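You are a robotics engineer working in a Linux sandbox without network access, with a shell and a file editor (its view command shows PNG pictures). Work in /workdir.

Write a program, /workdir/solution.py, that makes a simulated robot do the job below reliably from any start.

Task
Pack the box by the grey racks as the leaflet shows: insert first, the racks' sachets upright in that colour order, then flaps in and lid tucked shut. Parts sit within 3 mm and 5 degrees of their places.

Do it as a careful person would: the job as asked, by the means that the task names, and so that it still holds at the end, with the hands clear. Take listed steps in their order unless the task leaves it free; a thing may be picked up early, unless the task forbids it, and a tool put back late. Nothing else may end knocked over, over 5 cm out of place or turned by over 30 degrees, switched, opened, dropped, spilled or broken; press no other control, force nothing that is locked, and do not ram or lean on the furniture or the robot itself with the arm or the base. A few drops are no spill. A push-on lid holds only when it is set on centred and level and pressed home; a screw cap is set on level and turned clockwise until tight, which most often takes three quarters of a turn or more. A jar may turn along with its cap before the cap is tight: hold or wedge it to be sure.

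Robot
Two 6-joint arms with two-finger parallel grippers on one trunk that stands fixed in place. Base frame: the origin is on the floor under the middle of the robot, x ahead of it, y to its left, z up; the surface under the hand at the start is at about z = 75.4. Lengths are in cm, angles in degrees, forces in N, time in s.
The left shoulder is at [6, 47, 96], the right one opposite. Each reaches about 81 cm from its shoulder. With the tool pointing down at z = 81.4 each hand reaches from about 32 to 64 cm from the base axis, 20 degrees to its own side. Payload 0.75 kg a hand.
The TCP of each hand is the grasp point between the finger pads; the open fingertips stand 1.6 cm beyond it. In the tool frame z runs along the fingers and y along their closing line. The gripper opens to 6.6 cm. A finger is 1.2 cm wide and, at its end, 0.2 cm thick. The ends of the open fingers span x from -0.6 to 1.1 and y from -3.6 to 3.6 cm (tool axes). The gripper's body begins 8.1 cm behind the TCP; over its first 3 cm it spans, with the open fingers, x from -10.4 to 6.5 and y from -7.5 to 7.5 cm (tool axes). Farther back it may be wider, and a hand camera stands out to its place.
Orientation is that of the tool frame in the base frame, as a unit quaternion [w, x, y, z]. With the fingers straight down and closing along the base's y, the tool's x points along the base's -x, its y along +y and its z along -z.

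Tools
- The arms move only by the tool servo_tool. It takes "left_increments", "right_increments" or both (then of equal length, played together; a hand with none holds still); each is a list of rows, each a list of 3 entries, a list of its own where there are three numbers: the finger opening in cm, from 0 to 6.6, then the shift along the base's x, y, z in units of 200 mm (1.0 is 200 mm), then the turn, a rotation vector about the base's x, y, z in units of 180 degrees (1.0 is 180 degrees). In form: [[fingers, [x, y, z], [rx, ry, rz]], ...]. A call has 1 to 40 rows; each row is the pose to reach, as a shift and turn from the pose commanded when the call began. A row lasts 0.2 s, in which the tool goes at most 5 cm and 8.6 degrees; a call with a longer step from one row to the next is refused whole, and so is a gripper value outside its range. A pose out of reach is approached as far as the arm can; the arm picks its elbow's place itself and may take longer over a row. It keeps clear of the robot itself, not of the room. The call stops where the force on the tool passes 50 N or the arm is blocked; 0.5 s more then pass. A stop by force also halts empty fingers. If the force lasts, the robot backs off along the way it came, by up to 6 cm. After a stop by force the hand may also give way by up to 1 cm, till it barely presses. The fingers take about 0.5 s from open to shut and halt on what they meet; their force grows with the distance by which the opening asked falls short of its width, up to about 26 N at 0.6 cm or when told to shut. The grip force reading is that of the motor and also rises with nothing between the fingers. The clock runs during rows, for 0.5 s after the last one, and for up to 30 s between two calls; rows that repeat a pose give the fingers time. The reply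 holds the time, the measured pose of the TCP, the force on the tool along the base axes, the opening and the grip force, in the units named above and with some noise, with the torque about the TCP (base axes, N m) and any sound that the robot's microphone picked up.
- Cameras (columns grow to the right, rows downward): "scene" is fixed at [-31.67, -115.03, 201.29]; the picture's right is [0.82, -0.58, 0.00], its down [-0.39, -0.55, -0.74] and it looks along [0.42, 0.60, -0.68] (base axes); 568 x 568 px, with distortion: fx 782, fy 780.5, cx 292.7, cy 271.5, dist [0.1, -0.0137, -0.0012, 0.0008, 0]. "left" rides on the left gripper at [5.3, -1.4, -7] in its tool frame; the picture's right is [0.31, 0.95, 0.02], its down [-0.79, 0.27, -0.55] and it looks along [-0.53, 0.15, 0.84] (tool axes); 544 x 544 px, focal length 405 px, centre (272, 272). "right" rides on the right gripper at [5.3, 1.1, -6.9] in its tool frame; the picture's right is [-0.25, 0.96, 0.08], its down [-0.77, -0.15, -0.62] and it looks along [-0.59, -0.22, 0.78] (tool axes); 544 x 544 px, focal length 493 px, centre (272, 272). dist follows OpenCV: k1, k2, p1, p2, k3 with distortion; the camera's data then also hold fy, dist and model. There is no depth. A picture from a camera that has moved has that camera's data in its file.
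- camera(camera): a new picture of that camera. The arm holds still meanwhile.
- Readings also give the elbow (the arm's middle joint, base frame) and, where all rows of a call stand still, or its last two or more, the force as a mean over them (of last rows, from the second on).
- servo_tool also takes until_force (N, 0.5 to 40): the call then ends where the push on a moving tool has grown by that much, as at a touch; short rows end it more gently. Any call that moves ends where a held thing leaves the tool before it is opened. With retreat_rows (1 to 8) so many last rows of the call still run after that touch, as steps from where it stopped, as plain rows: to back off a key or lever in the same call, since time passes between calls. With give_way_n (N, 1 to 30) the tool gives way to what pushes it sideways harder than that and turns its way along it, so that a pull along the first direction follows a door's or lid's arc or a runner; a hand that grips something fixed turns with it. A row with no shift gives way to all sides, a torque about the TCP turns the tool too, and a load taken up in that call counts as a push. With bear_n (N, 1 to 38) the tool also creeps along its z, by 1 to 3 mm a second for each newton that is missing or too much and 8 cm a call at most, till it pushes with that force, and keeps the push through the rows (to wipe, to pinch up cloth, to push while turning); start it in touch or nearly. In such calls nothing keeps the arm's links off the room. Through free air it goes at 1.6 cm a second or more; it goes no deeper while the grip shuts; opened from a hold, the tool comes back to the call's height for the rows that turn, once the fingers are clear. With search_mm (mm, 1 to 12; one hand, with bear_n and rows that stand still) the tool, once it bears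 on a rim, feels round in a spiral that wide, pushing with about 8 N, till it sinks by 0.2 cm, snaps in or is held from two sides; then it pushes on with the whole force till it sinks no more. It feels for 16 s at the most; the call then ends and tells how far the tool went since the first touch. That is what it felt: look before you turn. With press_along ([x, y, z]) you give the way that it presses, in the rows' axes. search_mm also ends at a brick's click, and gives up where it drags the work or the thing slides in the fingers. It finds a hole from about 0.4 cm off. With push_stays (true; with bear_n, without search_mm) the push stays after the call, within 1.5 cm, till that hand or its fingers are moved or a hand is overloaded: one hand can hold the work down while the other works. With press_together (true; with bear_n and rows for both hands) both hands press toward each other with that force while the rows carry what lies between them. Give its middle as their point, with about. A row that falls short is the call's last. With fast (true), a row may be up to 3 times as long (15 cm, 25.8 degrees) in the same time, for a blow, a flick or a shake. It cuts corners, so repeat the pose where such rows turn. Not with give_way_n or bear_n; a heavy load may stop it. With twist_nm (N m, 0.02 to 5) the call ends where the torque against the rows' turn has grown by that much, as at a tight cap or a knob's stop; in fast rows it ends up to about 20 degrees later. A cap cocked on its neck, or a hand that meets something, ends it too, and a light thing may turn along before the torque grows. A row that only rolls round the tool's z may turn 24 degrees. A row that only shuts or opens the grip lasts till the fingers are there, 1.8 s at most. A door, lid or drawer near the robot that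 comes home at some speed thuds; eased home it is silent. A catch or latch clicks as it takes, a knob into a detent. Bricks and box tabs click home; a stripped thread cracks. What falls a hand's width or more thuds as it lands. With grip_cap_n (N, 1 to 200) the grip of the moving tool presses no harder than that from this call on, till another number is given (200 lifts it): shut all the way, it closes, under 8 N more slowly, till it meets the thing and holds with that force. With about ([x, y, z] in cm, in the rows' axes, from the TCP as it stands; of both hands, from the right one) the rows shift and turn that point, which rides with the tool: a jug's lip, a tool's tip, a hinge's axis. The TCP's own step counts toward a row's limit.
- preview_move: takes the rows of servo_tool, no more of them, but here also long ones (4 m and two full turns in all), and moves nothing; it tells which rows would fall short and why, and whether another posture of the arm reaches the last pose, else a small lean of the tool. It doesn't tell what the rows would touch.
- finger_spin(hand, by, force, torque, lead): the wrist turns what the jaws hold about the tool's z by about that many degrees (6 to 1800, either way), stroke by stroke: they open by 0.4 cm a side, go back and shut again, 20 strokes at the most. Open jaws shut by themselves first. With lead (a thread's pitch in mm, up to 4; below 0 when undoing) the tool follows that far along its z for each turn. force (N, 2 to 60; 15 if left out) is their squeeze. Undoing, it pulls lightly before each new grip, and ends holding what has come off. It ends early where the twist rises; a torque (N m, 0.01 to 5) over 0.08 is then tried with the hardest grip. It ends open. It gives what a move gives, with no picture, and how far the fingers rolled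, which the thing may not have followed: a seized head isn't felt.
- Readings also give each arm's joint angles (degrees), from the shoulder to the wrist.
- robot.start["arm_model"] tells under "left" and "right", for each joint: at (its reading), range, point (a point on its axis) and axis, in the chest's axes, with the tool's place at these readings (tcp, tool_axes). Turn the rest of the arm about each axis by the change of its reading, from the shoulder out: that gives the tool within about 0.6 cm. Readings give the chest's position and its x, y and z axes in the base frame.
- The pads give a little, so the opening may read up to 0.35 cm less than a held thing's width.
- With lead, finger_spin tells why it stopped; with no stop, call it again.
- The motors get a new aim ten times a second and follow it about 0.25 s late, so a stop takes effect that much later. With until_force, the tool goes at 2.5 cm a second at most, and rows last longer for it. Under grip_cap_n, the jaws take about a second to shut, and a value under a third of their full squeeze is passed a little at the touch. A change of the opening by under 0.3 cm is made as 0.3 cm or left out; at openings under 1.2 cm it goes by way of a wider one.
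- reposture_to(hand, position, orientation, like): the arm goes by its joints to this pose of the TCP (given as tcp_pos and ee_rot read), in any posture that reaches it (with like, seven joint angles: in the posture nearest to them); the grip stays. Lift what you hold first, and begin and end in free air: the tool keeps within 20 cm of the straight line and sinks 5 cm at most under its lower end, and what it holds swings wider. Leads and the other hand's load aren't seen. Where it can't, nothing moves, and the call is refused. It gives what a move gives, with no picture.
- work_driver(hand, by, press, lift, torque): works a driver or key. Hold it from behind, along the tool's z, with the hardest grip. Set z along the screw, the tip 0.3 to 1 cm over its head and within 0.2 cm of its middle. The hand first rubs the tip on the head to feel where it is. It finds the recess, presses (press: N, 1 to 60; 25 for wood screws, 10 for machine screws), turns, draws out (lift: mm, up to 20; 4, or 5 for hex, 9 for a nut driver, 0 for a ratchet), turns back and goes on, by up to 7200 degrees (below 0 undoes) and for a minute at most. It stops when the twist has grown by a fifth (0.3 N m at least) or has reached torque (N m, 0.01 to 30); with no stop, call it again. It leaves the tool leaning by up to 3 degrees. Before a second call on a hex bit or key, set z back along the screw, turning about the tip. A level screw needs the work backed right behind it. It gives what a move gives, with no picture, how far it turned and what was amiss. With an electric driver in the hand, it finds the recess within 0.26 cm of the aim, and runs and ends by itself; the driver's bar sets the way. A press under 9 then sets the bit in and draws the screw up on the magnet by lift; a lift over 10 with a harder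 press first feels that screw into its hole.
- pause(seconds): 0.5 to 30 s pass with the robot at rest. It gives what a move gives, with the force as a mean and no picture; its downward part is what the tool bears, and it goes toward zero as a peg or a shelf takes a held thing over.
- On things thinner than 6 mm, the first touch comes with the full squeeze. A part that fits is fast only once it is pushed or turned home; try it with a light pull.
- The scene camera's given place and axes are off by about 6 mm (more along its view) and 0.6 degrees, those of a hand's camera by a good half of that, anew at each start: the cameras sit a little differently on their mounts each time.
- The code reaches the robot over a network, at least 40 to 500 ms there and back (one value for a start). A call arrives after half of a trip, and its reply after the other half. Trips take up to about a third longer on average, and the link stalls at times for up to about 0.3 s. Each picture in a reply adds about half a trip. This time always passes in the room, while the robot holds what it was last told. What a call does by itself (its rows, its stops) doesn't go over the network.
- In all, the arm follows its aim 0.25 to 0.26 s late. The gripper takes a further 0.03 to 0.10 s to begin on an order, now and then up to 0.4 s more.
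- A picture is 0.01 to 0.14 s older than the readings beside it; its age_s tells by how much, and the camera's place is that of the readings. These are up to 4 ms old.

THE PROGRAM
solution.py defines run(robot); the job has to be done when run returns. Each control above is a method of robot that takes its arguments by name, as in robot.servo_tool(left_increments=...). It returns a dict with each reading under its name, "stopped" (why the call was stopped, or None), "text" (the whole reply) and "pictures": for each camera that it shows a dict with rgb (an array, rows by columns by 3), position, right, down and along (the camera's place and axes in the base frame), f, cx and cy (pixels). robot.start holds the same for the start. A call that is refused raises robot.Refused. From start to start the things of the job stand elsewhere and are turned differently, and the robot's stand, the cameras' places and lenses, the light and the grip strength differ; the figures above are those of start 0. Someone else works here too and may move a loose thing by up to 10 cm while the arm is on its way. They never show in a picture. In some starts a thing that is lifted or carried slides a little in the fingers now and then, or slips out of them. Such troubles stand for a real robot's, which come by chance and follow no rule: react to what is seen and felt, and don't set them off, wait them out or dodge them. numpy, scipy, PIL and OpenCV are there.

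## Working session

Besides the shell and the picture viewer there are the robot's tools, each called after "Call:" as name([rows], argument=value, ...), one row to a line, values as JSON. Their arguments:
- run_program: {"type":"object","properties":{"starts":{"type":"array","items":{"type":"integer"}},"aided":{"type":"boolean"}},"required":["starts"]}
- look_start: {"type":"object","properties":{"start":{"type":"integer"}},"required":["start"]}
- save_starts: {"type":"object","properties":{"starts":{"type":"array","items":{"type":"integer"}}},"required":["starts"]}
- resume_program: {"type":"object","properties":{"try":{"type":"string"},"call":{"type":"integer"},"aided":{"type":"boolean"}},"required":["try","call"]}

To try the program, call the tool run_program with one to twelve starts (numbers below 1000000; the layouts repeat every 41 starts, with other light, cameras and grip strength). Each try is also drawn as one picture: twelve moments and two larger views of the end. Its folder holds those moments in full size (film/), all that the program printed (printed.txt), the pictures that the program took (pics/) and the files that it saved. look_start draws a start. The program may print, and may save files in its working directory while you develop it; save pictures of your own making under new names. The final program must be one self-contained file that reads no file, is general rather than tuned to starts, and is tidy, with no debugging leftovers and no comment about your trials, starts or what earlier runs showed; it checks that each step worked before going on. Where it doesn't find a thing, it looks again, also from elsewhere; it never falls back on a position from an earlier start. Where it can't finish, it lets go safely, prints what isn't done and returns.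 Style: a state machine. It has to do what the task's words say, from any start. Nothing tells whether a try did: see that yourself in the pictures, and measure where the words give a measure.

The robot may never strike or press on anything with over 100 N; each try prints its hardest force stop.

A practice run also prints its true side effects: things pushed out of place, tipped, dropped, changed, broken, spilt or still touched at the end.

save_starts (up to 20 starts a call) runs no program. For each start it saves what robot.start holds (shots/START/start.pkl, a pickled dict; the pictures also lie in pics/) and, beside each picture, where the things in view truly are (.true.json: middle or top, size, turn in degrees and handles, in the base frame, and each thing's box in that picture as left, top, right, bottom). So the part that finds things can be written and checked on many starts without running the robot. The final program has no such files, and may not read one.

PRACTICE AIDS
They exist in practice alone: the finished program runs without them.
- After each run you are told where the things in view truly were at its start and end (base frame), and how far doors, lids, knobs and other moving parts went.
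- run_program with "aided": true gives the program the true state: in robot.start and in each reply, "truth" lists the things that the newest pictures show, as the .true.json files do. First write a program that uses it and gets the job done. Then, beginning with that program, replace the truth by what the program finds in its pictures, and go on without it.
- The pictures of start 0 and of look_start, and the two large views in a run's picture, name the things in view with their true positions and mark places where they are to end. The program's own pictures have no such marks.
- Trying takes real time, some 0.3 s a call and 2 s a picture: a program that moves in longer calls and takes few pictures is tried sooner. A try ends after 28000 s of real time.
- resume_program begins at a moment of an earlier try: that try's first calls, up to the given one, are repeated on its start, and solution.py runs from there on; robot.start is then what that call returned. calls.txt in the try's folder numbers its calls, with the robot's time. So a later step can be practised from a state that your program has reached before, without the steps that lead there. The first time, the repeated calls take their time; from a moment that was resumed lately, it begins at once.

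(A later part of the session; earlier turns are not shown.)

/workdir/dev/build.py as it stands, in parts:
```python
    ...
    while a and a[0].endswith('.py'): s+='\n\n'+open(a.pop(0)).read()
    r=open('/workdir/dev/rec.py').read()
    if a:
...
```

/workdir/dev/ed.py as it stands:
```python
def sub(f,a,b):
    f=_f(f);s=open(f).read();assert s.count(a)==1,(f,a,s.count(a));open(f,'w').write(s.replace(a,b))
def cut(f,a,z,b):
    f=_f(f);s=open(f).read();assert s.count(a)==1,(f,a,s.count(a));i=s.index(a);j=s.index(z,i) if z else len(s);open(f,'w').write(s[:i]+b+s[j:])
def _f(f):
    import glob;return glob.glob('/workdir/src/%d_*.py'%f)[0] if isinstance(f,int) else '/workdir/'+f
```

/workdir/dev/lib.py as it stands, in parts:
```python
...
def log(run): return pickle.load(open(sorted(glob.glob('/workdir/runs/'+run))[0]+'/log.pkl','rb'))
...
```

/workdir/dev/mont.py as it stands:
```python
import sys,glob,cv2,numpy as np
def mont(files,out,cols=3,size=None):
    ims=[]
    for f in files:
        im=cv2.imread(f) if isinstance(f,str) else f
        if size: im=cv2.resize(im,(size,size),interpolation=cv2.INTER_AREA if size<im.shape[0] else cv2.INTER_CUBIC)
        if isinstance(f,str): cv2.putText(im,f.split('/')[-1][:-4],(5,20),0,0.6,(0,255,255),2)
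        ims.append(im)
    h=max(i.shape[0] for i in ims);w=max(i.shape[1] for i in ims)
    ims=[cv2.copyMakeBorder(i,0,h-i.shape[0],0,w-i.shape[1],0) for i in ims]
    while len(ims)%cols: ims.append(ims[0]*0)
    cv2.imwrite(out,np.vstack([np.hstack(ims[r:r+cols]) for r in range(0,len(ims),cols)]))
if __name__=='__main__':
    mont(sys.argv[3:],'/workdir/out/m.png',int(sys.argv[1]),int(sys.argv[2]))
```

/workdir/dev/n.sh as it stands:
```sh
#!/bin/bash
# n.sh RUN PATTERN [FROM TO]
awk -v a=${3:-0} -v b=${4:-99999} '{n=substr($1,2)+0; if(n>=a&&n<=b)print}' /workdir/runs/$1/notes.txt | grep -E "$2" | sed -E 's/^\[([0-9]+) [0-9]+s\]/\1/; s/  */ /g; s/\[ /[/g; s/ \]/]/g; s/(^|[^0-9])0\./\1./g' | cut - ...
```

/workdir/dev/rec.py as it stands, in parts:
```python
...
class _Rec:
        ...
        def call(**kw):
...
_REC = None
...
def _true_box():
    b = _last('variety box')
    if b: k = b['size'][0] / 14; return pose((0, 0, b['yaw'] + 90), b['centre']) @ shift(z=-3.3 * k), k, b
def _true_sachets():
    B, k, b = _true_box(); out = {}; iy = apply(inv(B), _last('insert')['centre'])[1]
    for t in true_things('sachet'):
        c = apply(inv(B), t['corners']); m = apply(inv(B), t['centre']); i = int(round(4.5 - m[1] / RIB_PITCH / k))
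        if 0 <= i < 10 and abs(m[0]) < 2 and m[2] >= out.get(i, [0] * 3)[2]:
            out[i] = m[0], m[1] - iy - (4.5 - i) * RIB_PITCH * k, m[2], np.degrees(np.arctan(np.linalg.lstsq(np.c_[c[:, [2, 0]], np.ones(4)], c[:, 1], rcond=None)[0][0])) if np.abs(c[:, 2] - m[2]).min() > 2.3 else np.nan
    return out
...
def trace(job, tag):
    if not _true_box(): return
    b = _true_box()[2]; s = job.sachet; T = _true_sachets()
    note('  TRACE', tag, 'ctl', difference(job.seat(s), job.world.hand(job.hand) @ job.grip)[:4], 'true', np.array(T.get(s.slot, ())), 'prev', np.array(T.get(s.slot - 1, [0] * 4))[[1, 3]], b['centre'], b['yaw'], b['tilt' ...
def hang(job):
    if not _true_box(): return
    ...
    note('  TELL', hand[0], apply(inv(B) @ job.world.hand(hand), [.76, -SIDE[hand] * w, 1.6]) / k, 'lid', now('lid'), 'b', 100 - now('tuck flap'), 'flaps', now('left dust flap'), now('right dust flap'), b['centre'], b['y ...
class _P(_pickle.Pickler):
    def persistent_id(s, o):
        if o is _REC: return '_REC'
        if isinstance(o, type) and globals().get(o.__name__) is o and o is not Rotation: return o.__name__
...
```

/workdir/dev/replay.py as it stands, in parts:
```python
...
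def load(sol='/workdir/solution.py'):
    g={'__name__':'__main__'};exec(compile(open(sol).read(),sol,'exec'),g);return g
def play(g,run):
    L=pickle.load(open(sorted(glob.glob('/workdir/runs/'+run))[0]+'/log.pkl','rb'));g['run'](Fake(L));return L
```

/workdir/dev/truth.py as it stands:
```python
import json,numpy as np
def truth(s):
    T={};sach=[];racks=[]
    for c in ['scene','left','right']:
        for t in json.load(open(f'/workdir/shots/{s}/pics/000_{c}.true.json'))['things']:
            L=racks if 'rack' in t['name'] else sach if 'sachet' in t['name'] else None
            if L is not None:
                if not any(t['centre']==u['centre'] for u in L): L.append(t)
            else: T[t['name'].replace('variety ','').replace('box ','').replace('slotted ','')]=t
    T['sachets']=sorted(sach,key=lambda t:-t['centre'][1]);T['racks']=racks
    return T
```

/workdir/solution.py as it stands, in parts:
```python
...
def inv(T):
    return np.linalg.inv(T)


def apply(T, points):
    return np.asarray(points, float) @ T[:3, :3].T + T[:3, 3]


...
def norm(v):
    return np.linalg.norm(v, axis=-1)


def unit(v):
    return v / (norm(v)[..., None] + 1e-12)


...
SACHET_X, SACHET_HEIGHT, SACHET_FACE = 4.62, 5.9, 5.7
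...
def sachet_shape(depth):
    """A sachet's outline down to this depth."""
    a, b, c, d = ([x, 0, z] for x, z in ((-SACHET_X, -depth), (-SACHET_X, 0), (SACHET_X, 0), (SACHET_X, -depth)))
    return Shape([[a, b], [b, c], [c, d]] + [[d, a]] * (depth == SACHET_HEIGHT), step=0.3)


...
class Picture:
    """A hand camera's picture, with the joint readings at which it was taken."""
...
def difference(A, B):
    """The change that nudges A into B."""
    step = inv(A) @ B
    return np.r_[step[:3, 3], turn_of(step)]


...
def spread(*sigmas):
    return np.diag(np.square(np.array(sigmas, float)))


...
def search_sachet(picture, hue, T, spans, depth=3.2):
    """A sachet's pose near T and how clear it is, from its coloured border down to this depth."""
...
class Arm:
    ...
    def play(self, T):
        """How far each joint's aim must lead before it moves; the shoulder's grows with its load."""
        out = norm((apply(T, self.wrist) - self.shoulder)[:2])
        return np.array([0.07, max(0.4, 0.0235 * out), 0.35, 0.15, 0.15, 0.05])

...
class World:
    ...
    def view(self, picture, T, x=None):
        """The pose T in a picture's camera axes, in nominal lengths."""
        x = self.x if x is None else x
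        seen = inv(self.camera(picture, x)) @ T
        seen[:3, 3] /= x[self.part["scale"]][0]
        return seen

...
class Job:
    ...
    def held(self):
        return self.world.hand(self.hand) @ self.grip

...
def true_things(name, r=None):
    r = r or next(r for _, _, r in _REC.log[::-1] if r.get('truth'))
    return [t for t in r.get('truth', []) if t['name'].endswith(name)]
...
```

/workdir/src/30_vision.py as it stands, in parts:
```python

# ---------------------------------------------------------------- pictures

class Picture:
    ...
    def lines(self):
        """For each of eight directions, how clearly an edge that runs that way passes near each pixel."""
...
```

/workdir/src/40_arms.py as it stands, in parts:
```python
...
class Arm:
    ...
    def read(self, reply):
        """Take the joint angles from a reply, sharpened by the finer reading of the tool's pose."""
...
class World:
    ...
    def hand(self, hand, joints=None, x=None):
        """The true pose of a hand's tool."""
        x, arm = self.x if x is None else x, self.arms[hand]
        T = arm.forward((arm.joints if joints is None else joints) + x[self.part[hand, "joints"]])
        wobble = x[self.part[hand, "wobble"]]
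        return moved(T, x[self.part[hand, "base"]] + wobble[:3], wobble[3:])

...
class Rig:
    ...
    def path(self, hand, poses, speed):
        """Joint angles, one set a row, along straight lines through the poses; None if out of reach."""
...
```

Call:
run_program(starts=[1,2,3,5,12,15,25,39], aided=true)

```text
start 1: the program ran to its end; ended at 202 s after 106 calls; force stops 0; side effects: none; picture: runs/044_start1/film.png
truly, at the start (base frame, cm): variety box middle [46.2, 0.6, 78.4], turned -103.0 degrees; slotted insert middle [52.3, 17.6, 76.4], turned -111.0 degrees; orange sachet middle [41.9, -23.1, 78.9]; orange sachet middle [38.9, 26.8, 78.9]; lemon sachet middle [39.1, 17.4, 78.9]; lemon sachet middle [39.1, 20.6, 78.9]; apple sachet middle [39.2, 14.3, 78.9]; apple sachet middle [43.1, -25.9, 78.9]; berry sachet middle [37.3, 23.7, 78.9]; berry sachet middle [39.5, -17.3, 78.9]; grape sachet middle [44.3, -28.8, 78.9]; grape sachet middle [40.7, -20.2, 78.9]; variety box right dust flap middle [44.8, -6.9, 82.9], turned to 118.0 degrees (shut 0.0, open 150.0); variety box tuck flap middle [55.4, -1.5, 92.1], turned to 62.0 degrees (shut 10.0, open 80.0); variety box lid middle [53.5, -1.1, 86.6], turned to 115.0 degrees (shut 0.0, open 115.0); variety box left dust flap middle [48.2, 7.9, 82.9], turned to 118.0 degrees (shut 0.0, open 150.0)
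truly, at the end (base frame, cm): variety box middle [40.0, -1.2, 78.4], turned -91.0 degrees; slotted insert middle [40.0, -1.4, 76.6], turned -91.0 degrees; orange sachet middle [41.9, -23.1, 78.9]; orange sachet middle [40.0, 4.3, 78.4]; lemon sachet middle [39.1, 17.4, 78.9]; lemon sachet middle [39.1, 20.6, 78.9]; apple sachet middle [39.2, 14.3, 78.9]; apple sachet middle [43.1, -25.9, 78.9]; berry sachet middle [37.3, 23.7, 78.9]; berry sachet middle [39.5, -17.3, 78.9]; grape sachet middle [44.3, -28.8, 78.9]; grape sachet middle [40.7, -20.2, 78.9]; variety box left dust flap middle [40.3, 6.4, 82.9], turned to 118.0 degrees (shut 0.0, open 150.0); variety box lid middle [47.4, -1.3, 86.6], turned to 115.2 degrees (shut 0.0, open 115.0); variety box right dust flap middle [40.1, -8.9, 82.9], turned to 118.0 degrees (shut 0.0, open 150.0); variety box tuck flap middle [49.4, -1.4, 92.1], turned to 62.0 degrees (shut 10.0, open 80.0)
truly, parts that move: variety box right dust flap turns from 0 (shut) to 150 (open) degrees: 118 at the start, 118 to 118 on the way, 118 at the end; variety box tuck flap turns from 10 (shut) to 80 (open) degrees: 62 at the start, 62 to 62 on the way, 62 at the end; variety box lid turns from 0 (shut) to 115 (open) degrees: 115 at the start, 115 to 115.2 on the way, 115.2 at the end; variety box left dust flap turns from 0 (shut) to 150 (open) degrees: 118 at the start, 118 to 118 on the way, 118 at the end
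.get(s.slot - 1, [0] * 4))[[1, 3]], b['centre'], b['yaw'], b['tilt'])
                                                        ~~~~~~~~~~~~~~~~~~~~~~~~~^~~~~~~~~~
ValueError: matmul: Input operand 1 does not have enough dimensions (has 0, gufunc core with signature (n?,k),(k,m?)->(n?,m?) requires 1)

start 2: the program ran to its end; ended at 170 s after 108 calls; force stops 0; side effects: none; picture: runs/044_start2/film.png
truly, at the start (base frame, cm): variety box middle [44.2, -3.0, 78.7], turned -90.0 degrees; slotted insert middle [49.6, 15.2, 76.7], turned -86.0 degrees; orange sachet middle [35.2, -19.6, 79.1]; orange sachet middle [36.9, 22.6, 79.1]; lemon sachet middle [37.1, 16.3, 79.1]; lemon sachet middle [37.8, 10.1, 79.1]; apple sachet middle [35.9, -16.6, 79.1]; apple sachet middle [37.2, 13.2, 79.1]; berry sachet middle [34.5, -22.6, 79.1]; berry sachet middle [36.5, -13.5, 79.1]; grape sachet middle [37.0, 19.4, 79.1]; grape sachet middle [33.8, -25.7, 79.1]; variety box right dust flap middle [44.4, -10.6, 83.1], turned to 118.0 degrees (shut 0.0, open 150.0); variety box left dust flap middle [44.5, 4.6, 83.1], turned to 118.0 degrees (shut 0.0, open 150.0); variety box tuck flap middle [53.5, -3.1, 92.4], turned to 62.0 degrees (shut 10.0, open 80.0); sachet rack middle [35.2, -19.6, 76.8], turned -103.0 degrees
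truly, at the end (base frame, cm): variety box middle [37.3, -1.2, 78.7], turned -101.0 degrees; slotted insert middle [37.4, -1.2, 76.9], turned -100.0 degrees; orange sachet middle [35.2, -19.6, 79.1]; orange sachet middle [37.8, 3.4, 78.7]; lemon sachet middle [37.1, 16.3, 79.1]; lemon sachet middle [37.8, 10.1, 79.1]; apple sachet middle [35.9, -16.6, 79.1]; apple sachet middle [37.2, 13.2, 79.1]; berry sachet middle [34.5, -22.6, 79.1]; grape sachet middle [37.0, 19.4, 79.1]; grape sachet middle [33.8, -25.7, 79.1]; variety box left dust flap middle [39.0, 6.3, 83.0], turned to 126.0 degrees (shut 0.0, open 150.0); variety box lid middle [44.6, -2.6, 86.9], turned to 115.2 degrees (shut 0.0, open 115.0); variety box right dust flap middle [36.2, -8.7, 83.1], turned to 118.0 degrees (shut 0.0, open 150.0); sachet rack middle [37.1, 16.3, 76.8], turned -88.0 degrees; variety box tuck flap middle [46.5, -2.9, 92.4], turned to 62.0 degrees (shut 10.0, open 80.0)
truly, parts that move: variety box right dust flap turns from 0 (shut) to 150 (open) degrees: 118 at the start, 118 to 118 on the way, 118 at the end; variety box left dust flap turns from 0 (shut) to 150 (open) degrees: 118 at the start, 118 to 126 on the way, 126 at the end; variety box tuck flap turns from 10 (shut) to 80 (open) degrees: 62 at the start, 62 to 62 on the way, 62 at the end; variety box lid turns from 0 (shut) to 115 (open) degrees: 115 at the start, 115 to 115.2 on the way, 115.2 at the end
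.get(s.slot - 1, [0] * 4))[[1, 3]], b['centre'], b['yaw'], b['tilt'])
                                                        ~~~~~~~~~~~~~~~~~~~~~~~~~^~~~~~~~~~
ValueError: matmul: Input operand 1 does not have enough dimensions (has 0, gufunc core with signature (n?,k),(k,m?)->(n?,m?) requires 1)

start 3: the program ran to its end; ended at 186 s after 105 calls; force stops 0; side effects: vb box is still touched; vb box does not stay where it was left; vb insert does not stay where it was left; picture: runs/044_start3/film.png
truly, at the start (base frame, cm): variety box middle [46.7, 7.5, 78.2], turned -74.0 degrees; slotted insert middle [47.5, 31.7, 76.2], turned -88.0 degrees; orange sachet middle [32.3, 27.7, 78.7]; orange sachet middle [37.9, -11.9, 78.7]; lemon sachet middle [37.2, -2.5, 78.7]; lemon sachet middle [32.2, 21.5, 78.7]; apple sachet middle [37.5, -8.7, 78.7]; apple sachet middle [37.4, -5.6, 78.7]; berry sachet middle [31.8, 30.9, 78.7]; berry sachet middle [32.4, 34.0, 78.7]; grape sachet middle [32.2, 24.6, 78.7]; grape sachet middle [37.8, -15.0, 78.7]; variety box left dust flap middle [44.9, 14.9, 82.6], turned to 118.0 degrees (shut 0.0, open 150.0); sachet rack middle [37.5, -8.7, 76.3], turned -87.0 degrees; variety box tuck flap middle [55.7, 10.0, 91.9], turned to 62.0 degrees (shut 10.0, open 80.0); variety box right dust flap middle [49.1, 0.2, 82.6], turned to 118.0 degrees (shut 0.0, open 150.0)
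truly, at the end (base frame, cm): variety box middle [35.3, 9.0, 78.4], turned -69.0 degrees; slotted insert middle [35.4, 9.1, 76.6], turned -69.0 degrees; orange sachet middle [33.4, 14.4, 78.2]; orange sachet middle [37.9, -11.9, 78.7]; lemon sachet middle [37.2, -2.5, 78.7]; lemon sachet middle [32.2, 21.5, 78.7]; apple sachet middle [37.5, -8.7, 78.7]; apple sachet middle [37.4, -5.6, 78.7]; berry sachet middle [31.8, 30.9, 78.7]; berry sachet middle [32.4, 34.0, 78.7]; grape sachet middle [32.2, 24.6, 78.7]; grape sachet middle [37.8, -15.0, 78.7]; variety box left dust flap middle [32.9, 16.3, 82.6], turned to 118.0 degrees (shut 0.0, open 150.0); variety box lid middle [42.3, 11.9, 86.5], turned to 116.2 degrees (shut 0.0, open 115.0); variety box right dust flap middle [38.2, 2.1, 83.0], turned to 118.0 degrees (shut 0.0, open 150.0); sachet rack middle [32.3, 27.7, 76.3], turned -91.0 degrees
truly, parts that move: variety box left dust flap turns from 0 (shut) to 150 (open) degrees: 118 at the start, 118 to 118 on the way, 118 at the end; variety box tuck flap turns from 10 (shut) to 80 (open) degrees: 62 at the start, 62 to 62 on the way, 62 at the end; variety box right dust flap turns from 0 (shut) to 150 (open) degrees: 118 at the start, 118 to 118 on the way, 118 at the end; variety box lid turns from 0 (shut) to 115 (open) degrees: 115 at the start, 115 to 116.2 on the way, 116.2 at the end
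.get(s.slot - 1, [0] * 4))[[1, 3]], b['centre'], b['yaw'], b['tilt'])
                                                        ~~~~~~~~~~~~~~~~~~~~~~~~~^~~~~~~~~~
ValueError: matmul: Input operand 1 does not have enough dimensions (has 0, gufunc core with signature (n?,k),(k,m?)->(n?,m?) requires 1)

start 5: the program ran to its end; ended at 174 s after 110 calls; force stops 0; side effects: none; picture: runs/044_start5/film.png
truly, at the start (base frame, cm): variety box middle [39.1, 8.9, 78.4], turned -103.0 degrees; slotted insert middle [49.8, 29.7, 76.5], turned -96.0 degrees; orange sachet middle [36.3, -18.8, 78.8]; orange sachet middle [38.7, -7.2, 78.8]; lemon sachet middle [38.0, -13.2, 78.8]; lemon sachet middle [38.2, 26.6, 78.8]; apple sachet middle [37.5, 35.4, 78.8]; apple sachet middle [36.6, -15.8, 78.8]; berry sachet middle [38.7, 32.5, 78.8]; berry sachet middle [37.6, 23.5, 78.8]; grape sachet middle [38.0, 29.5, 78.8]; grape sachet middle [38.0, -10.1, 78.8]; variety box tuck flap middle [47.7, 6.9, 91.4], turned to 62.0 degrees (shut 10.0, open 80.0); variety box right dust flap middle [37.7, 1.8, 82.6], turned to 118.0 degrees (shut 0.0, open 150.0); variety box lid middle [45.9, 7.3, 86.1], turned to 115.0 degrees (shut 0.0, open 115.0); variety box left dust flap middle [40.9, 15.8, 82.6], turned to 118.0 degrees (shut 0.0, open 150.0)
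truly, at the end (base frame, cm): variety box middle [39.3, 6.5, 78.4], turned -66.0 degrees; slotted insert middle [39.3, 6.5, 76.7], turned -65.0 degrees; orange sachet middle [36.3, -18.8, 78.8]; orange sachet middle [37.0, 11.4, 78.4]; lemon sachet middle [38.0, -13.2, 78.8]; lemon sachet middle [38.2, 26.6, 78.8]; apple sachet middle [37.5, 35.4, 78.8]; apple sachet middle [36.6, -15.8, 78.8]; berry sachet middle [38.7, 32.5, 78.8]; berry sachet middle [37.6, 23.5, 78.8]; grape sachet middle [38.0, 29.5, 78.8]; grape sachet middle [38.0, -10.1, 78.8]; variety box left dust flap middle [36.5, 13.2, 82.6], turned to 118.0 degrees (shut 0.0, open 150.0); variety box lid middle [45.7, 9.4, 86.1], turned to 115.1 degrees (shut 0.0, open 115.0); variety box right dust flap middle [42.5, 0.1, 82.6], turned to 118.0 degrees (shut 0.0, open 150.0); variety box tuck flap middle [47.3, 10.2, 91.4], turned to 62.0 degrees (shut 10.0, open 80.0)
truly, parts that move: variety box tuck flap turns from 10 (shut) to 80 (open) degrees: 62 at the start, 62 to 62 on the way, 62 at the end; variety box right dust flap turns from 0 (shut) to 150 (open) degrees: 118 at the start, 118 to 118 on the way, 118 at the end; variety box lid turns from 0 (shut) to 115 (open) degrees: 115 at the start, 115 to 115.1 on the way, 115.1 at the end; variety box left dust flap turns from 0 (shut) to 150 (open) degrees: 118 at the start, 118 to 118 on the way, 118 at the end
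.get(s.slot - 1, [0] * 4))[[1, 3]], b['centre'], b['yaw'], b['tilt'])
                                                        ~~~~~~~~~~~~~~~~~~~~~~~~~^~~~~~~~~~
ValueError: matmul: Input operand 1 does not have enough dimensions (has 0, gufunc core with signature (n?,k),(k,m?)->(n?,m?) requires 1)

start 12: the program ran to its end; ended at 195 s after 114 calls; force stops 0; side effects: none; picture: runs/044_start12/film.png
truly, at the start (base frame, cm): variety box middle [50.3, 9.6, 78.5], turned -97.0 degrees; slotted insert middle [55.7, 30.1, 76.6], turned -70.0 degrees; orange sachet middle [40.4, 30.7, 78.9]; orange sachet middle [44.3, -12.6, 78.9]; lemon sachet middle [43.6, -3.3, 78.9]; lemon sachet middle [39.9, 27.7, 78.9]; apple sachet middle [41.6, 36.5, 78.9]; apple sachet middle [45.8, -0.7, 78.9]; berry sachet middle [45.2, -6.6, 78.9]; berry sachet middle [44.4, -9.6, 78.9]; grape sachet middle [42.2, 39.4, 78.9]; grape sachet middle [41.0, 33.6, 78.9]; variety box right dust flap middle [49.7, 2.4, 82.7], turned to 118.0 degrees (shut 0.0, open 150.0); sachet rack middle [45.2, -6.6, 76.7], turned -99.0 degrees; variety box left dust flap middle [51.4, 16.8, 82.7], turned to 118.0 degrees (shut 0.0, open 150.0); sachet rack middle [41.0, 33.6, 76.7], turned -101.0 degrees
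truly, at the end (base frame, cm): variety box middle [41.3, 9.0, 78.5], turned -69.0 degrees; slotted insert middle [41.3, 9.0, 76.8], turned -68.0 degrees; orange sachet middle [39.2, 14.0, 78.4]; lemon sachet middle [43.6, -3.3, 78.9]; lemon sachet middle [39.9, 27.7, 78.9]; apple sachet middle [41.6, 36.5, 78.9]; apple sachet middle [45.8, -0.7, 78.9]; grape sachet middle [42.2, 39.4, 78.9]; grape sachet middle [41.0, 33.6, 78.9]; variety box left dust flap middle [38.9, 15.9, 82.7], turned to 118.0 degrees (shut 0.0, open 150.0); variety box lid middle [47.9, 11.5, 86.3], turned to 115.1 degrees (shut 0.0, open 115.0); variety box right dust flap middle [44.1, 2.3, 82.7], turned to 118.0 degrees (shut 0.0, open 150.0); variety box tuck flap middle [49.7, 12.2, 91.6], turned to 62.0 degrees (shut 10.0, open 80.0); sachet rack middle [41.0, 33.6, 76.7], turned -101.0 degrees; leaflet middle [59.5, -18.7, 89.0], turned -89.0 degrees; marker cap middle [66.9, 24.1, 76.1], turned -8.0 degrees
truly, parts that move: variety box right dust flap turns from 0 (shut) to 150 (open) degrees: 118 at the start, 118 to 118 on the way, 118 at the end; variety box left dust flap turns from 0 (shut) to 150 (open) degrees: 118 at the start, 118 to 118 on the way, 118 at the end; variety box tuck flap turns from 10 (shut) to 80 (open) degrees: 62 at the start, 62 to 62 on the way, 62 at the end; variety box lid turns from 0 (shut) to 115 (open) degrees: 115 at the start, 115 to 115.1 on the way, 115.1 at the end
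.get(s.slot - 1, [0] * 4))[[1, 3]], b['centre'], b['yaw'], b['tilt'])
                                                        ~~~~~~~~~~~~~~~~~~~~~~~~~^~~~~~~~~~
ValueError: matmul: Input operand 1 does not have enough dimensions (has 0, gufunc core with signature (n?,k),(k,m?)->(n?,m?) requires 1)

start 15: the program ran to its end; ended at 177 s after 113 calls; force stops 0; side effects: vb box is still touched; picture: runs/044_start15/film.png
truly, at the start (base frame, cm): variety box middle [49.1, -6.8, 78.9], turned -112.0 degrees; slotted insert middle [54.3, 10.8, 77.0], turned -83.0 degrees; orange sachet middle [42.7, -30.4, 79.3]; orange sachet middle [39.1, 11.9, 79.3]; lemon sachet middle [42.8, 3.4, 79.3]; lemon sachet middle [42.3, -33.5, 79.3]; apple sachet middle [40.4, 9.1, 79.3]; apple sachet middle [41.4, -39.5, 79.3]; berry sachet middle [41.7, 6.3, 79.3]; berry sachet middle [37.8, 14.7, 79.3]; grape sachet middle [44.1, -26.0, 79.3]; grape sachet middle [42.4, -36.6, 79.3]; sachet rack middle [40.4, 9.1, 77.0], turned -65.0 degrees; variety box right dust flap middle [46.5, -13.8, 83.3], turned to 118.0 degrees (shut 0.0, open 150.0); variety box tuck flap middle [57.6, -10.2, 92.4], turned to 62.0 degrees (shut 10.0, open 80.0); variety box left dust flap middle [52.1, 0.1, 83.3], turned to 118.0 degrees (shut 0.0, open 150.0)
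truly, at the end (base frame, cm): variety box middle [40.8, -5.7, 78.9], turned -100.0 degrees; slotted insert middle [40.8, -5.8, 77.1], turned -99.0 degrees; orange sachet middle [42.7, -30.4, 79.3]; orange sachet middle [41.8, -0.3, 78.9]; lemon sachet middle [42.2, 4.7, 79.3]; lemon sachet middle [42.3, -33.5, 79.3]; apple sachet middle [40.0, 10.4, 79.3]; apple sachet middle [41.4, -39.5, 79.3]; berry sachet middle [41.3, 7.6, 79.3]; berry sachet middle [37.6, 16.0, 79.3]; grape sachet middle [44.1, -26.0, 79.3]; grape sachet middle [42.4, -36.6, 79.3]; variety box left dust flap middle [42.3, 1.6, 83.3], turned to 118.0 degrees (shut 0.0, open 150.0); variety box lid middle [48.0, -7.0, 86.9], turned to 115.1 degrees (shut 0.0, open 115.0); variety box right dust flap middle [39.8, -13.1, 83.3], turned to 118.0 degrees (shut 0.0, open 150.0); sachet rack middle [40.2, 10.2, 77.0], turned -67.0 degrees
truly, parts that move: variety box right dust flap turns from 0 (shut) to 150 (open) degrees: 118 at the start, 118 to 118 on the way, 118 at the end; variety box tuck flap turns from 10 (shut) to 80 (open) degrees: 62 at the start, 62 to 62 on the way, 62 at the end; variety box left dust flap turns from 0 (shut) to 150 (open) degrees: 118 at the start, 118 to 118 on the way, 118 at the end; variety box lid turns from 0 (shut) to 115 (open) degrees: 115 at the start, 115 to 115.1 on the way, 115.1 at the end
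.get(s.slot - 1, [0] * 4))[[1, 3]], b['centre'], b['yaw'], b['tilt'])
                                                        ~~~~~~~~~~~~~~~~~~~~~~~~~^~~~~~~~~~
ValueError: matmul: Input operand 1 does not have enough dimensions (has 0, gufunc core with signature (n?,k),(k,m?)->(n?,m?) requires 1)

start 25: the program ran to its end; ended at 171 s after 107 calls; force stops 0; side effects: none; picture: runs/044_start25/film.png
truly, at the start (base frame, cm): variety box middle [40.2, 0.7, 79.0], turned -93.0 degrees; slotted insert middle [50.6, 18.2, 77.1], turned -110.0 degrees; orange sachet middle [37.3, -18.9, 79.5]; orange sachet middle [33.7, 15.9, 79.5]; lemon sachet middle [38.1, -24.9, 79.5]; lemon sachet middle [33.1, 18.9, 79.5]; apple sachet middle [34.4, 13.0, 79.5]; apple sachet middle [31.7, 24.8, 79.5]; berry sachet middle [37.2, -15.8, 79.5]; berry sachet middle [37.2, -12.8, 79.5]; grape sachet middle [37.3, -21.9, 79.5]; grape sachet middle [32.4, 21.9, 79.5]; variety box left dust flap middle [40.9, 8.1, 83.3], turned to 118.0 degrees (shut 0.0, open 150.0); variety box right dust flap middle [40.0, -6.6, 83.3], turned to 118.0 degrees (shut 0.0, open 150.0); variety box tuck flap middle [49.3, 0.2, 92.3], turned to 62.0 degrees (shut 10.0, open 80.0); variety box lid middle [47.4, 0.3, 87.0], turned to 115.0 degrees (shut 0.0, open 115.0)
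truly, at the end (base frame, cm): variety box middle [37.4, -0.2, 79.0], turned -90.0 degrees; slotted insert middle [37.3, -0.2, 77.3], turned -90.0 degrees; orange sachet middle [37.3, -18.9, 79.5]; orange sachet middle [37.3, 5.3, 79.0]; lemon sachet middle [38.1, -24.9, 79.5]; lemon sachet middle [33.1, 18.9, 79.5]; apple sachet middle [34.4, 13.0, 79.5]; apple sachet middle [31.7, 24.8, 79.5]; grape sachet middle [37.3, -21.9, 79.5]; grape sachet middle [32.4, 21.9, 79.5]; variety box left dust flap middle [37.7, 7.2, 83.3], turned to 118.0 degrees (shut 0.0, open 150.0); variety box lid middle [44.6, -0.2, 87.0], turned to 115.1 degrees (shut 0.0, open 115.0); variety box right dust flap middle [37.7, -7.6, 83.3], turned to 118.0 degrees (shut 0.0, open 150.0); variety box tuck flap middle [46.5, -0.2, 92.3], turned to 62.0 degrees (shut 10.0, open 80.0); sachet rack middle [33.1, 18.9, 77.2], turned -77.0 degrees; sachet rack middle [37.3, -18.9, 77.2], turned -89.0 degrees
truly, parts that move: variety box left dust flap turns from 0 (shut) to 150 (open) degrees: 118 at the start, 118 to 118 on the way, 118 at the end; variety box right dust flap turns from 0 (shut) to 150 (open) degrees: 118 at the start, 118 to 118 on the way, 118 at the end; variety box tuck flap turns from 10 (shut) to 80 (open) degrees: 62 at the start, 62 to 62 on the way, 62 at the end; variety box lid turns from 0 (shut) to 115 (open) degrees: 115 at the start, 115 to 115.1 on the way, 115.1 at the end
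.get(s.slot - 1, [0] * 4))[[1, 3]], b['centre'], b['yaw'], b['tilt'])
                                                        ~~~~~~~~~~~~~~~~~~~~~~~~~^~~~~~~~~~
ValueError: matmul: Input operand 1 does not have enough dimensions (has 0, gufunc core with signature (n?,k),(k,m?)->(n?,m?) requires 1)

start 39: the program ran to its end; ended at 177 s after 106 calls; force stops 0; side effects: vb box is still touched; picture: runs/044_start39/film.png
truly, at the start (base frame, cm): variety box middle [43.9, 11.0, 77.4], turned -92.0 degrees; slotted insert middle [50.3, 31.1, 75.4], turned -80.0 degrees; orange sachet middle [37.5, 26.4, 77.9]; orange sachet middle [35.5, -10.9, 77.9]; lemon sachet middle [36.6, 29.6, 77.9]; lemon sachet middle [35.9, -7.7, 77.9]; apple sachet middle [36.1, 32.7, 77.9]; apple sachet middle [36.7, -1.4, 77.9]; berry sachet middle [38.5, 23.4, 77.9]; berry sachet middle [34.2, 35.6, 77.9]; grape sachet middle [35.2, -14.0, 77.9]; grape sachet middle [36.3, -4.5, 77.9]; variety box right dust flap middle [43.9, 3.3, 82.0], turned to 118.0 degrees (shut 0.0, open 150.0); sachet rack middle [35.9, -7.7, 75.5], turned -97.0 degrees; variety box tuck flap middle [53.4, 10.8, 91.5], turned to 62.0 degrees (shut 10.0, open 80.0); variety box lid middle [51.5, 10.8, 85.8], turned to 115.0 degrees (shut 0.0, open 115.0)
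truly, at the end (base frame, cm): variety box middle [38.9, 10.2, 77.7], turned -70.0 degrees; slotted insert middle [39.0, 10.2, 75.9], turned -70.0 degrees; orange sachet middle [37.4, 14.9, 77.5]; orange sachet middle [35.5, -10.9, 77.9]; lemon sachet middle [36.6, 29.6, 77.9]; lemon sachet middle [35.9, -7.7, 77.9]; apple sachet middle [36.1, 32.7, 77.9]; apple sachet middle [36.7, -1.4, 77.9]; berry sachet middle [38.5, 23.4, 77.9]; berry sachet middle [34.2, 35.6, 77.9]; grape sachet middle [35.2, -14.0, 77.9]; grape sachet middle [36.3, -4.5, 77.9]; variety box left dust flap middle [36.3, 17.9, 81.8], turned to 131.6 degrees (shut 0.0, open 150.0); variety box right dust flap middle [41.8, 3.1, 82.5], turned to 118.0 degrees (shut 0.0, open 150.0); variety box lid middle [46.0, 13.1, 86.0], turned to 116.0 degrees (shut 0.0, open 115.0); variety box tuck flap middle [47.9, 14.0, 91.7], turned to 62.0 degrees (shut 10.0, open 80.0)
truly, parts that move: variety box right dust flap turns from 0 (shut) to 150 (open) degrees: 118 at the start, 118 to 118 on the way, 118 at the end; variety box tuck flap turns from 10 (shut) to 80 (open) degrees: 62 at the start, 62 to 62 on the way, 62 at the end; variety box lid turns from 0 (shut) to 115 (open) degrees: 115 at the start, 115 to 116 on the way, 116 at the end; variety box left dust flap turns from 0 (shut) to 150 (open) degrees: 118 at the start, 118 to 131.6 on the way, 131.6 at the end
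.get(s.slot - 1, [0] * 4))[[1, 3]], b['centre'], b['yaw'], b['tilt'])
                                                        ~~~~~~~~~~~~~~~~~~~~~~~~~^~~~~~~~~~
ValueError: matmul: Input operand 1 does not have enough dimensions (has 0, gufunc core with signature (n?,k),(k,m?)->(n?,m?) requires 1)
```

```bash
cd /workdir && python3 - <<'E'
exec(open('/workdir/dev/ed.py').read())
sub('dev/rec.py',"b = _true_box()[2]; s = job.sachet; T = _true_sachets()\n","b = _true_box()[2]; s = job.sachet; T = _true_sachets()\n    if job.grip is not None: job._g = job.grip\n")
sub('dev/rec.py',"job.world.hand(job.hand) @ job.grip)[:4]","job.world.hand(job.hand) @ job._g)[:3], 'roll %.0f' % np.degrees(job.world.hand(job.hand)[2, 1])")
sub('dev/rec.py',"class _P(_pickle","""def _safe(f):
    def g(*a, **k):
        try: f(*a, **k)
        except Exception as e: _REC.lines.append('[0 0s] DEVERR %s %r' % (f.__name__, e))
    return g
for _n in 'note mark compare sachets trace hang top_note tell'.split(): globals()[_n] = _safe(globals()[_n])
class _P(_pickle""")
E
for s in 1 2 3 5 12 15 25 39; do echo "-- $s"; W=150 dev/n.sh 044_start$s "width|WEDGED|TROUBLE|STOPPED|TEXT|TIGHT|insert in box|HANG|held [0-9]|TRACE|real"; done
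```

```text
-- 1
59 width 5.66 5.64 pitch 25
82 insert in box .76 [.14 -.12 .08 . -.97 .07]
90 pitch 20 width .23
97 held .74 .91 [.04 .04 -.33 -2.13 -.91 -5.79]
97 HANG [-.17 -.17 .3] bot [-.44 -.35] top [-.11 -.3]
99 held .79 .92 [-.12 -.09 .14 .08 .75 .73]
99 HANG [-.02 -.09 .18] bot [-.3 -.33] top [-.09 -.16]
102 HANG [-.03 -.04 .15] bot [-.17 -.24] top [-.21 -.14]
103 held .70 .91 [-.01 .02 .03 -.21 .1 -.21]
103 HANG [-.02 -.15 .12] bot [-.15 -.25] top [-.24 -.14]
105 TRACE low ctl [-.04 -.2 .04 2.8] true [-.1 -.05 3.42 -3.81] prev [0 0] [40.0, -1.2, 78.4] -91.00 0
 note(' TRACE', tag, 'ctl', difference(job.seat(s), job.world.hand(job.hand) @ job.grip)[:4], 'true', np.array(T.get(s.slot, ())), 'prev', np.array(T.
106 real 344.33 cpu 14.52
-- 2
58 width 5.66 5.64 pitch 25
82 insert in box .81 [.09 -.11 .07 -.06 -.57 -.06]
90 pitch 20 width .10
97 held .58 .88 [.19 -.13 -.21 7. -1.18 3.45]
97 HANG [-.08 -.15 -.02] bot [-.44] top [.04 .03 .05]
99 held .81 .87 [-.06 -.03 .05 1.88 .4 .05]
99 HANG [-.01 -.2 -.04] bot [-.59] top [.09 .07 .06]
104 HANG [-.03 -.17 -.07] bot [-.95 -.47] top [.32 .25]
105 held .76 .91 [-.01 . -. -.03 .22 -.1]
105 HANG [-.01 -.17 -.06] bot [-.96 -.47] top [.33 .23]
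107 TRACE low ctl [-.12 -.22 .11 2.09] true [] prev [0 0] [37.3, -1.4, 78.7] -100.00 0
 note(' TRACE', tag, 'ctl', difference(job.seat(s), job.world.hand(job.hand) @ job.grip)[:4], 'true', np.array(T.get(s.slot, ())), 'prev', np.array(T.
108 real 312.45 cpu 14.40
-- 3
62 width 5.68 5.67 pitch 25
82 insert in box .81 [.09 .08 .16 -.07 -.19 -.12]
90 pitch 20 width .23
97 held .63 .91 [-.13 -.03 -.01 1.58 -.05 .6]
97 HANG [.08 .11 -.06] bot [.34 .33] top [.06 .15]
99 held .76 .90 [.07 .01 -.09 1.12 .05 -.16]
99 HANG [-.01 .03 .04] bot [.16 .2] top [.03 .14]
102 HANG [.06 .06 .04] bot [.13 .15] top [.05 .13]
103 held .72 .92 [.02 -. . .01 .01 .01]
103 HANG [.05 .06 .04] bot [.23 .25] top [.06 .14]
104 TRACE low ctl [.01 -.19 .31 2.47] true [.1 -.03 3.65 -3.46] prev [0 0] [35.4, 8.9, 78.2] -69.00 0
 note(' TRACE', tag, 'ctl', difference(job.seat(s), job.world.hand(job.hand) @ job.grip)[:4], 'true', np.array(T.get(s.slot, ())), 'prev', np.array(T.
105 real 329.72 cpu 15.54
-- 5
63 width 5.38 5.37 pitch 25
66 TIGHT travel left 7.45
85 insert in box .81 [.16 .04 .07 . -.12 -.16]
95 pitch 35 width .22
102 held .70 .91 [-.28 -.02 -.17 .7 -.22 -5.35]
102 HANG [.16 .15 .18] bot [-.03 .85] top [-.45 .49]
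104 held .59 .89 [.41 .03 .07 .38 1.86 .8]
104 HANG [-.15 .1 .1] bot [-.04 .72] top [-.42 .39]
107 HANG [-.13 .04 .16] bot [-.09 .74] top [-.44 .34]
108 held .55 .92 [-.01 .02 -.01 -.12 . .08]
108 HANG [-.11 .02 .06] bot [-.09 .73] top [-.46 .32]
109 TRACE low ctl [-.07 -.23 .82 2.61] true [-.01 -.05 4.06 -6.57] prev [0 0] [39.4, 6.4, 78.4] -65.00 0
 note(' TRACE', tag, 'ctl', difference(job.seat(s), job.world.hand(job.hand) @ job.grip)[:4], 'true', np.array(T.get(s.slot, ())), 'prev', np.array(T.
110 real 311.73 cpu 14.89
-- 12
70 width 5.44 5.44 pitch 25
90 insert in box .84 [.1 .01 .09 -.02 -.53 .38]
99 pitch 20 width .10
106 held .56 .89 [-.47 .03 -.21 -1.72 .61 -.92]
106 HANG [.49 .04 .18] bot [-.16 .54] top [-.46 -.1]
108 held .74 .90 [.57 .01 .03 -1.02 -.99 -.14]
108 HANG [-.11 .19 .16] bot [-.11 .75] top [-.41 -.]
111 HANG [-.05 .18 .2] bot [-.06 .69] top [-.42 -.02]
112 held .69 .91 [-.02 .01 .02 -.15 .04 -.11]
112 HANG [-.03 .17 .18] bot [-.07 .69] top [-.44 -.03]
113 TRACE low ctl [-.11 -.19 .08 2.4] true [-.13 -.03 3.51 nan] prev [0 0] [41.3, 9.0, 78.5] -69.00 0
 note(' TRACE', tag, 'ctl', difference(job.seat(s), job.world.hand(job.hand) @ job.grip)[:4], 'true', np.array(T.get(s.slot, ())), 'prev', np.array(T.
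114 real 326.07 cpu 16.92
-- 15
65 width 5.57 5.56 pitch 30
68 TIGHT travel left 3.21
88 insert in box .76 [.26 -.04 .02 .05 -.29 .15]
97 pitch 20 width .21
104 held .57 .86 [-.04 . -.19 -.31 1.2 3.65]
104 HANG [.01 -.03 .1] bot [-.56] top [-.21 -.07]
106 held .78 .88 [.11 .06 -.01 -.7 .2 -.03]
106 HANG [. -.03 .18] bot [-.52 .13] top [-.25 -.09]
109 HANG [.05 -.13 .12] bot [.06] top [-.22 -.21 -.17]
110 held .61 .91 [.01 -. .01 -.05 .14 -.11]
110 HANG [.05 -.13 .11] bot [.08] top [-.23 -.21 -.18]
112 TRACE low ctl [-.11 -.17 .13 2.33] true [-.07 .01 3.58 nan] prev [0 0] [40.8, -5.8, 78.9] -100.00 0
 note(' TRACE', tag, 'ctl', difference(job.seat(s), job.world.hand(job.hand) @ job.grip)[:4], 'true', np.array(T.get(s.slot, ())), 'prev', np.array(T.
113 real 369.73 cpu 16.16
-- 25
58 width 5.51 5.49 pitch 25
84 insert in box .79 [-.04 -.03 .07 .14 -.23 .2]
92 pitch 20 width .19
99 held .68 .91 [.11 -. -.05 -.16 -.38 -2.56]
99 HANG [.02 .07 .14] bot [.18 .25] top [-.05 .04]
101 held .79 .91 [-.02 -.02 -. .38 .14 .12]
101 HANG [.03 .07 .14] bot [.15 .23] top [.08 .05]
104 HANG [.07 .08 .12] bot [.2 .13] top [.02 .01]
105 held .71 .92 [.01 .01 .01 -.14 .09 -.05]
105 HANG [.07 .07 .1] bot [.19 .13] top [.01 .]
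106 TRACE low ctl [-.1 -.23 .26 2.57] true [-.1 -.08 3.53 nan] prev [0 0] [37.4, -.3, 79.0] -90.00 0
 note(' TRACE', tag, 'ctl', difference(job.seat(s), job.world.hand(job.hand) @ job.grip)[:4], 'true', np.array(T.get(s.slot, ())), 'prev', np.array(T.
107 real 293.15 cpu 14.45
-- 39
60 width 5.80 5.80 pitch 25
83 insert in box .81 [.1 .11 .12 -.25 -.36 -.13]
91 pitch 20 width .29
98 held .57 .89 [-.56 -.15 .08 7.87 -2.58 -1.24]
98 HANG [.23 -.18 -.11] bot [-.94 -.05] top [-.29 .56]
100 held .75 .86 [.25 .06 -.1 2.24 .27 -.53]
100 HANG [. -.38 .02] bot [-1.28 -.33] top [-.4 .52]
103 HANG [.1 -.41 .06] bot [-1.4 -.37] top [-.28 .61]
104 held .67 .90 [.03 -.02 -.03 .16 .27 -.05]
104 HANG [.08 -.4 -.01] bot [-1.4 -.37] top [-.27 .73]
105 TRACE low ctl [-.1 -.34 .14 2.22] true [] prev [0 0] [39.0, 10.0, 77.4] -70.00 0
 note(' TRACE', tag, 'ctl', difference(job.seat(s), job.world.hand(job.hand) @ job.grip)[:4], 'true', np.array(T.get(s.slot, ())), 'prev', np.array(T.
106 real 304.81 cpu 15.45
```

```bash
cd /workdir && cat > dev/crop.py <<'E'
# crop.py cols size run:call[:markindex]... : zoom on marks
import sys,pickle,glob,cv2,numpy as np
sys.path.insert(0,'/workdir/dev')
from mont import mont
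ims=[];C={}
for a in sys.argv[3:]:
    run,c,*j=a.split(':');c=int(c);j=int(j[0]) if j else -1
    if run not in C: C[run]=pickle.load(open(sorted(glob.glob('/workdir/runs/'+run))[0]+'/log.pkl','rb'))
    r=C[run][c][2];p=list(r['pictures'].values())[0];m=r['marks'][j];S=int(sys.argv[2])
    mid=(m.min(0)+m.max(0))/2;z=S/(np.ptp(m,axis=0).max()*1.35);A=np.array([[-z,0,S/2+z*mid[0]],[0,-z,S/2+z*mid[1]]])
    im=cv2.warpAffine(np.ascontiguousarray(np.asarray(p['rgb'],np.uint8)[...,::-1]),A,(S,S),flags=cv2.INTER_CUBIC)
    im=(255*(im/np.percentile(im,99.5)).clip(0,1)**.8).astype(np.uint8)
    for u in m: cv2.circle(im,tuple(np.rint(A@[*u,1]*8).astype(int).tolist()),8,(255,255,0),-1,cv2.LINE_AA,3)
    cv2.putText(im,a,(5,18),0,0.5,(0,255,255),1);ims.append(im)
mont(ims,'/workdir/out/m.png',int(sys.argv[1]),int(sys.argv[2]))
E
python3 dev/crop.py 3 420 044_start39:98 044_start2:97 044_start5:102 044_start39:100 044_start2:99 044_start5:104
```

```text
(no output)
```

View /workdir/out/m.png

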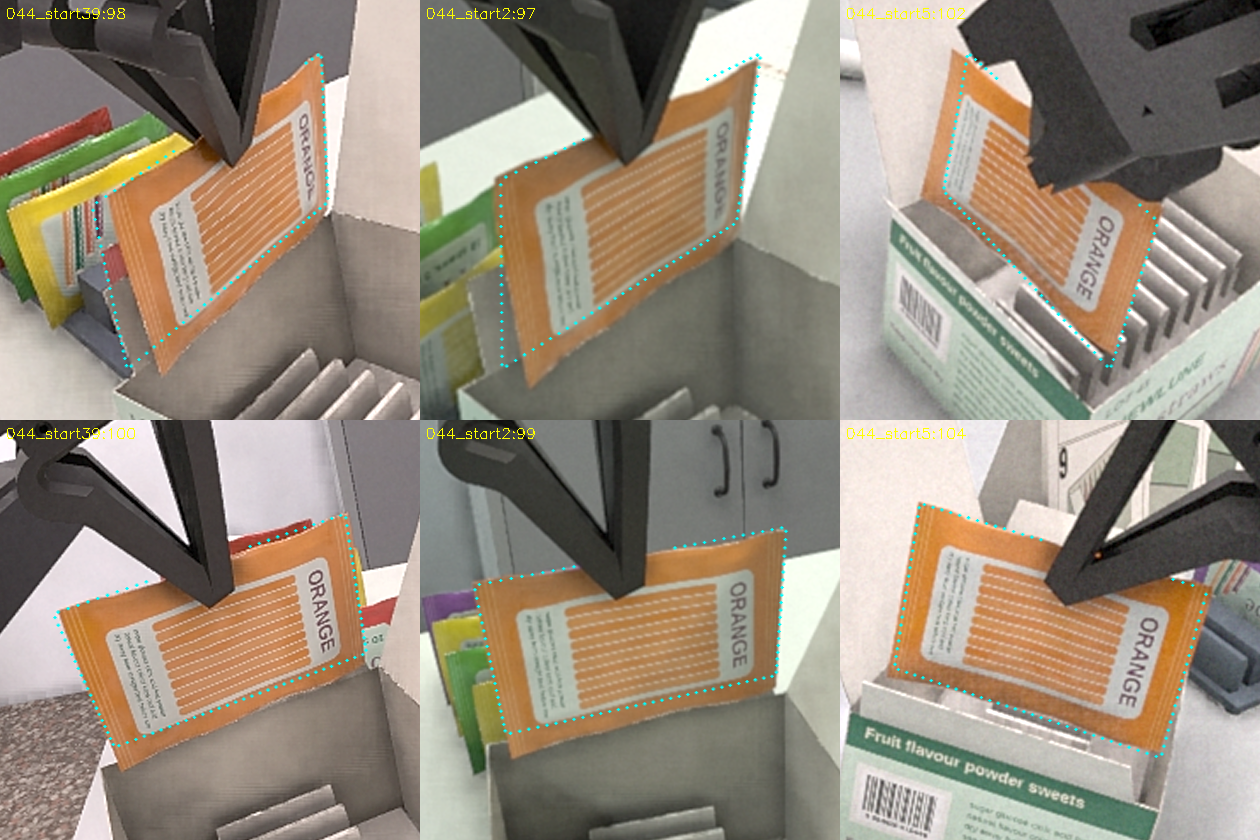

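```bash
cd /workdir && cp solution.py runs/044_start1/solution.py && cat > dev/an13.py <<'E'
import sys;sys.path.insert(0,'dev');from replay import *
from multiprocessing import Pool
def one(s):
    g=load('runs/044_start1/solution.py');D=[];g['D']=D
    exec('''
_fs=fit_shape
def fit_shape(p,shape,*a,**k):
    global LAST
    if len(shape.edges)<=4: LAST=p,a,len(shape.edges)
    return _fs(p,shape,*a,**k)
def hang(job):
    global LAST
    if LAST is None: return
    p,a,n=LAST;LAST=None;B,k,_=_true_box();H=job.held()
    t=min(true_things('sachet'),key=lambda t:norm(t['centre']-H[:3,3]+[0,0,3]))
    D.append(({k:p.__dict__[k] for k in ('rgb','log','focal','centre','free')},job.sachet.hue,a[0],a[3],n,apply(job.world.view(p,job.scene.box),apply(inv(B),t['corners']+[t['centre']])/k)))
''',g)
    play(g,f'044_start{s}');return s,D
pickle.dump(dict(Pool(2).map(one,[1,2,3,5,12,15,25,39])),open('out/held.pkl','wb'))
E
python3 dev/an13.py >/dev/null; cat > /tmp/a.py <<'E'
exec(open('/workdir/dev/lib.py').read())
D=pickle.load(open('out/held.pkl','rb'))
def P(d):
    p=Picture.__new__(Picture);p.__dict__.update(d);return p
def toned(p,hue,T):
    q=copy.copy(p);ref=cv2.cvtColor(np.float32([[[hue%360,1,1]]]),cv2.COLOR_HSV2RGB)[0,0];ref=unit(ref-ref.mean())
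    q.log=np.dstack([np.log(p.rgb+10)@ref*K*np.sign(inv(T)[1,3])]*3).astype(np.float32);return q
A=np.eye(6);A[1,3]=-.021;cov=A@spread(.4,.07,.3,5,3,5)@A.T;S=sachet_shape(SACHET_HEIGHT);ims=[]
K=float(sys.argv[1])
for s,d in D.items():
    for i,(pd,hue,E,T1,n,c) in enumerate(d[:2]):
        p=P(pd);T,q=search_sachet(p,hue,E,(2,0,1.2,0,12,0))
        f=fit_shape(toned(p,hue,T),S,E,cov if i==0 else cov+spread(0,.2,0,5,0,0),(12,8,5,3,2),T,darker=True);a=apply(inv(f.pose),c)
        print(s,i,'%.2f'%f.support,difference(E,T1)[[3,5]].round(),f.change.round(1),a[4]+[0,0,2.95],'bot',a[a[:,2]<-4.4,1],'top',a[a[:,2]>-1.4,1])
E
python3 /tmp/a.py 0.3 | head -3;  python3 /tmp/a.py -0.3 | sed -E 's/  +/ /g; s/0\././g'
```

```text
1 0 0.49 [-2. -5.] [ 0.3 -0.1 -0.6  1.3 -3.   7.9] [-0.6  -0.16  0.57] bot [ 0.52 -1.59] top [-1.03  0.98]
1 1 0.54 [-0. -0.] [-0.4  0.1  0.1 10.1  4.7  5.5] [ 0.36 -0.85  0.33] bot [-1.22 -1.96] top [-0.67 -0.03]
2 0 0.56 [-0.  9.] [ 0.4 -0.1 -0.5  3.9 -3.8 14.3] [-0.42  0.08  0.25] bot [-0.91] top [ 0.97 -0.8   1.03]
1 0 .85 [-2. -5.] [ . . -.3 -.7 -1.1 -6. ] [-.16 -.22 .25] bot [-.57 -.45] top [-.07 -.3 ]
1 1 .83 [-. -.] [-.1 -. .2 .1 1.9 -1.1] [ .02 -.2 .03] bot [-.57 -.3 ] top [-.05 -.42]
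2 0 .80 [-. 9.] [ .1 -. -.3 .6 -.3 5.3] [.05 .05 .08] bot [-.06] top [ .07 -.24 .21]
2 1 .80 [ . -.] [-. . -.1 -4.4 2.4 2.9] [.06 .07 .05] bot [-.22] top [ .26 -.21 .36]
3 0 .85 [1. .] [-.1 -.1 -.1 4.1 -.6 1.2] [ .04 .01 -.06] bot [.16 .05] top [.14 .13]
3 1 .88 [. .] [ .1 -.1 -.1 3.8 .1 .9] [-.02 -.04 .01] bot [ .03 -.08] top [.18 .13]
5 0 .87 [2. 1.] [-. -. -.1 2.2 -.4 .6] [-.1 .06 .02] bot [.27 .24] top [-.02 -. ]
5 1 .89 [ . -.] [ .2 . .1 -.3 -.2 6.8] [-.04 .13 .06] bot [.5 .33] top [ .03 -.1 ]
12 0 .82 [5. 5.] [-. -. . 1.7 -1.2 3.6] [-.07 -.11 -.13] bot [-.13 -.13] top [-.09 -.44]
12 1 .85 [-. .] [ .6 -.1 .1 6.4 -.2 4.2] [-.08 -.13 .03] bot [-.48 -.28] top [-.03 -.29]
15 0 .80 [3. 6.] [-.1 . -.1 -1.7 -1.5 5.6] [-.12 -.01 -.1 ] bot [-.32] top [-.42 .04]
15 1 .82 [ . -.] [ .2 -.2 .1 2.1 1. 2.5] [-.01 .02 -.01] bot [-.42 -.1 ] top [-.25 .25]
25 0 .87 [-. -2.] [ .1 -. -.1 1.1 -.6 -2.3] [-. .01 .09] bot [.03 .15] top [-.03 -. ]
25 1 .86 [ . -.] [ . -. -. 2.1 .7 .9] [ .03 -.04 .13] bot [-.11 .11] top [ .13 -.07]
39 0 .78 [-. 4.] [-.2 -. -. 1.9 -.9 3.6] [-.04 .01 -.01] bot [-.04 .07] top [-.03 .04]
39 1 .81 [. .] [ .4 -.1 . -5.3 .8 3.3] [-.13 .15 -.14] bot [-.07 .31] top [-. .34]
```

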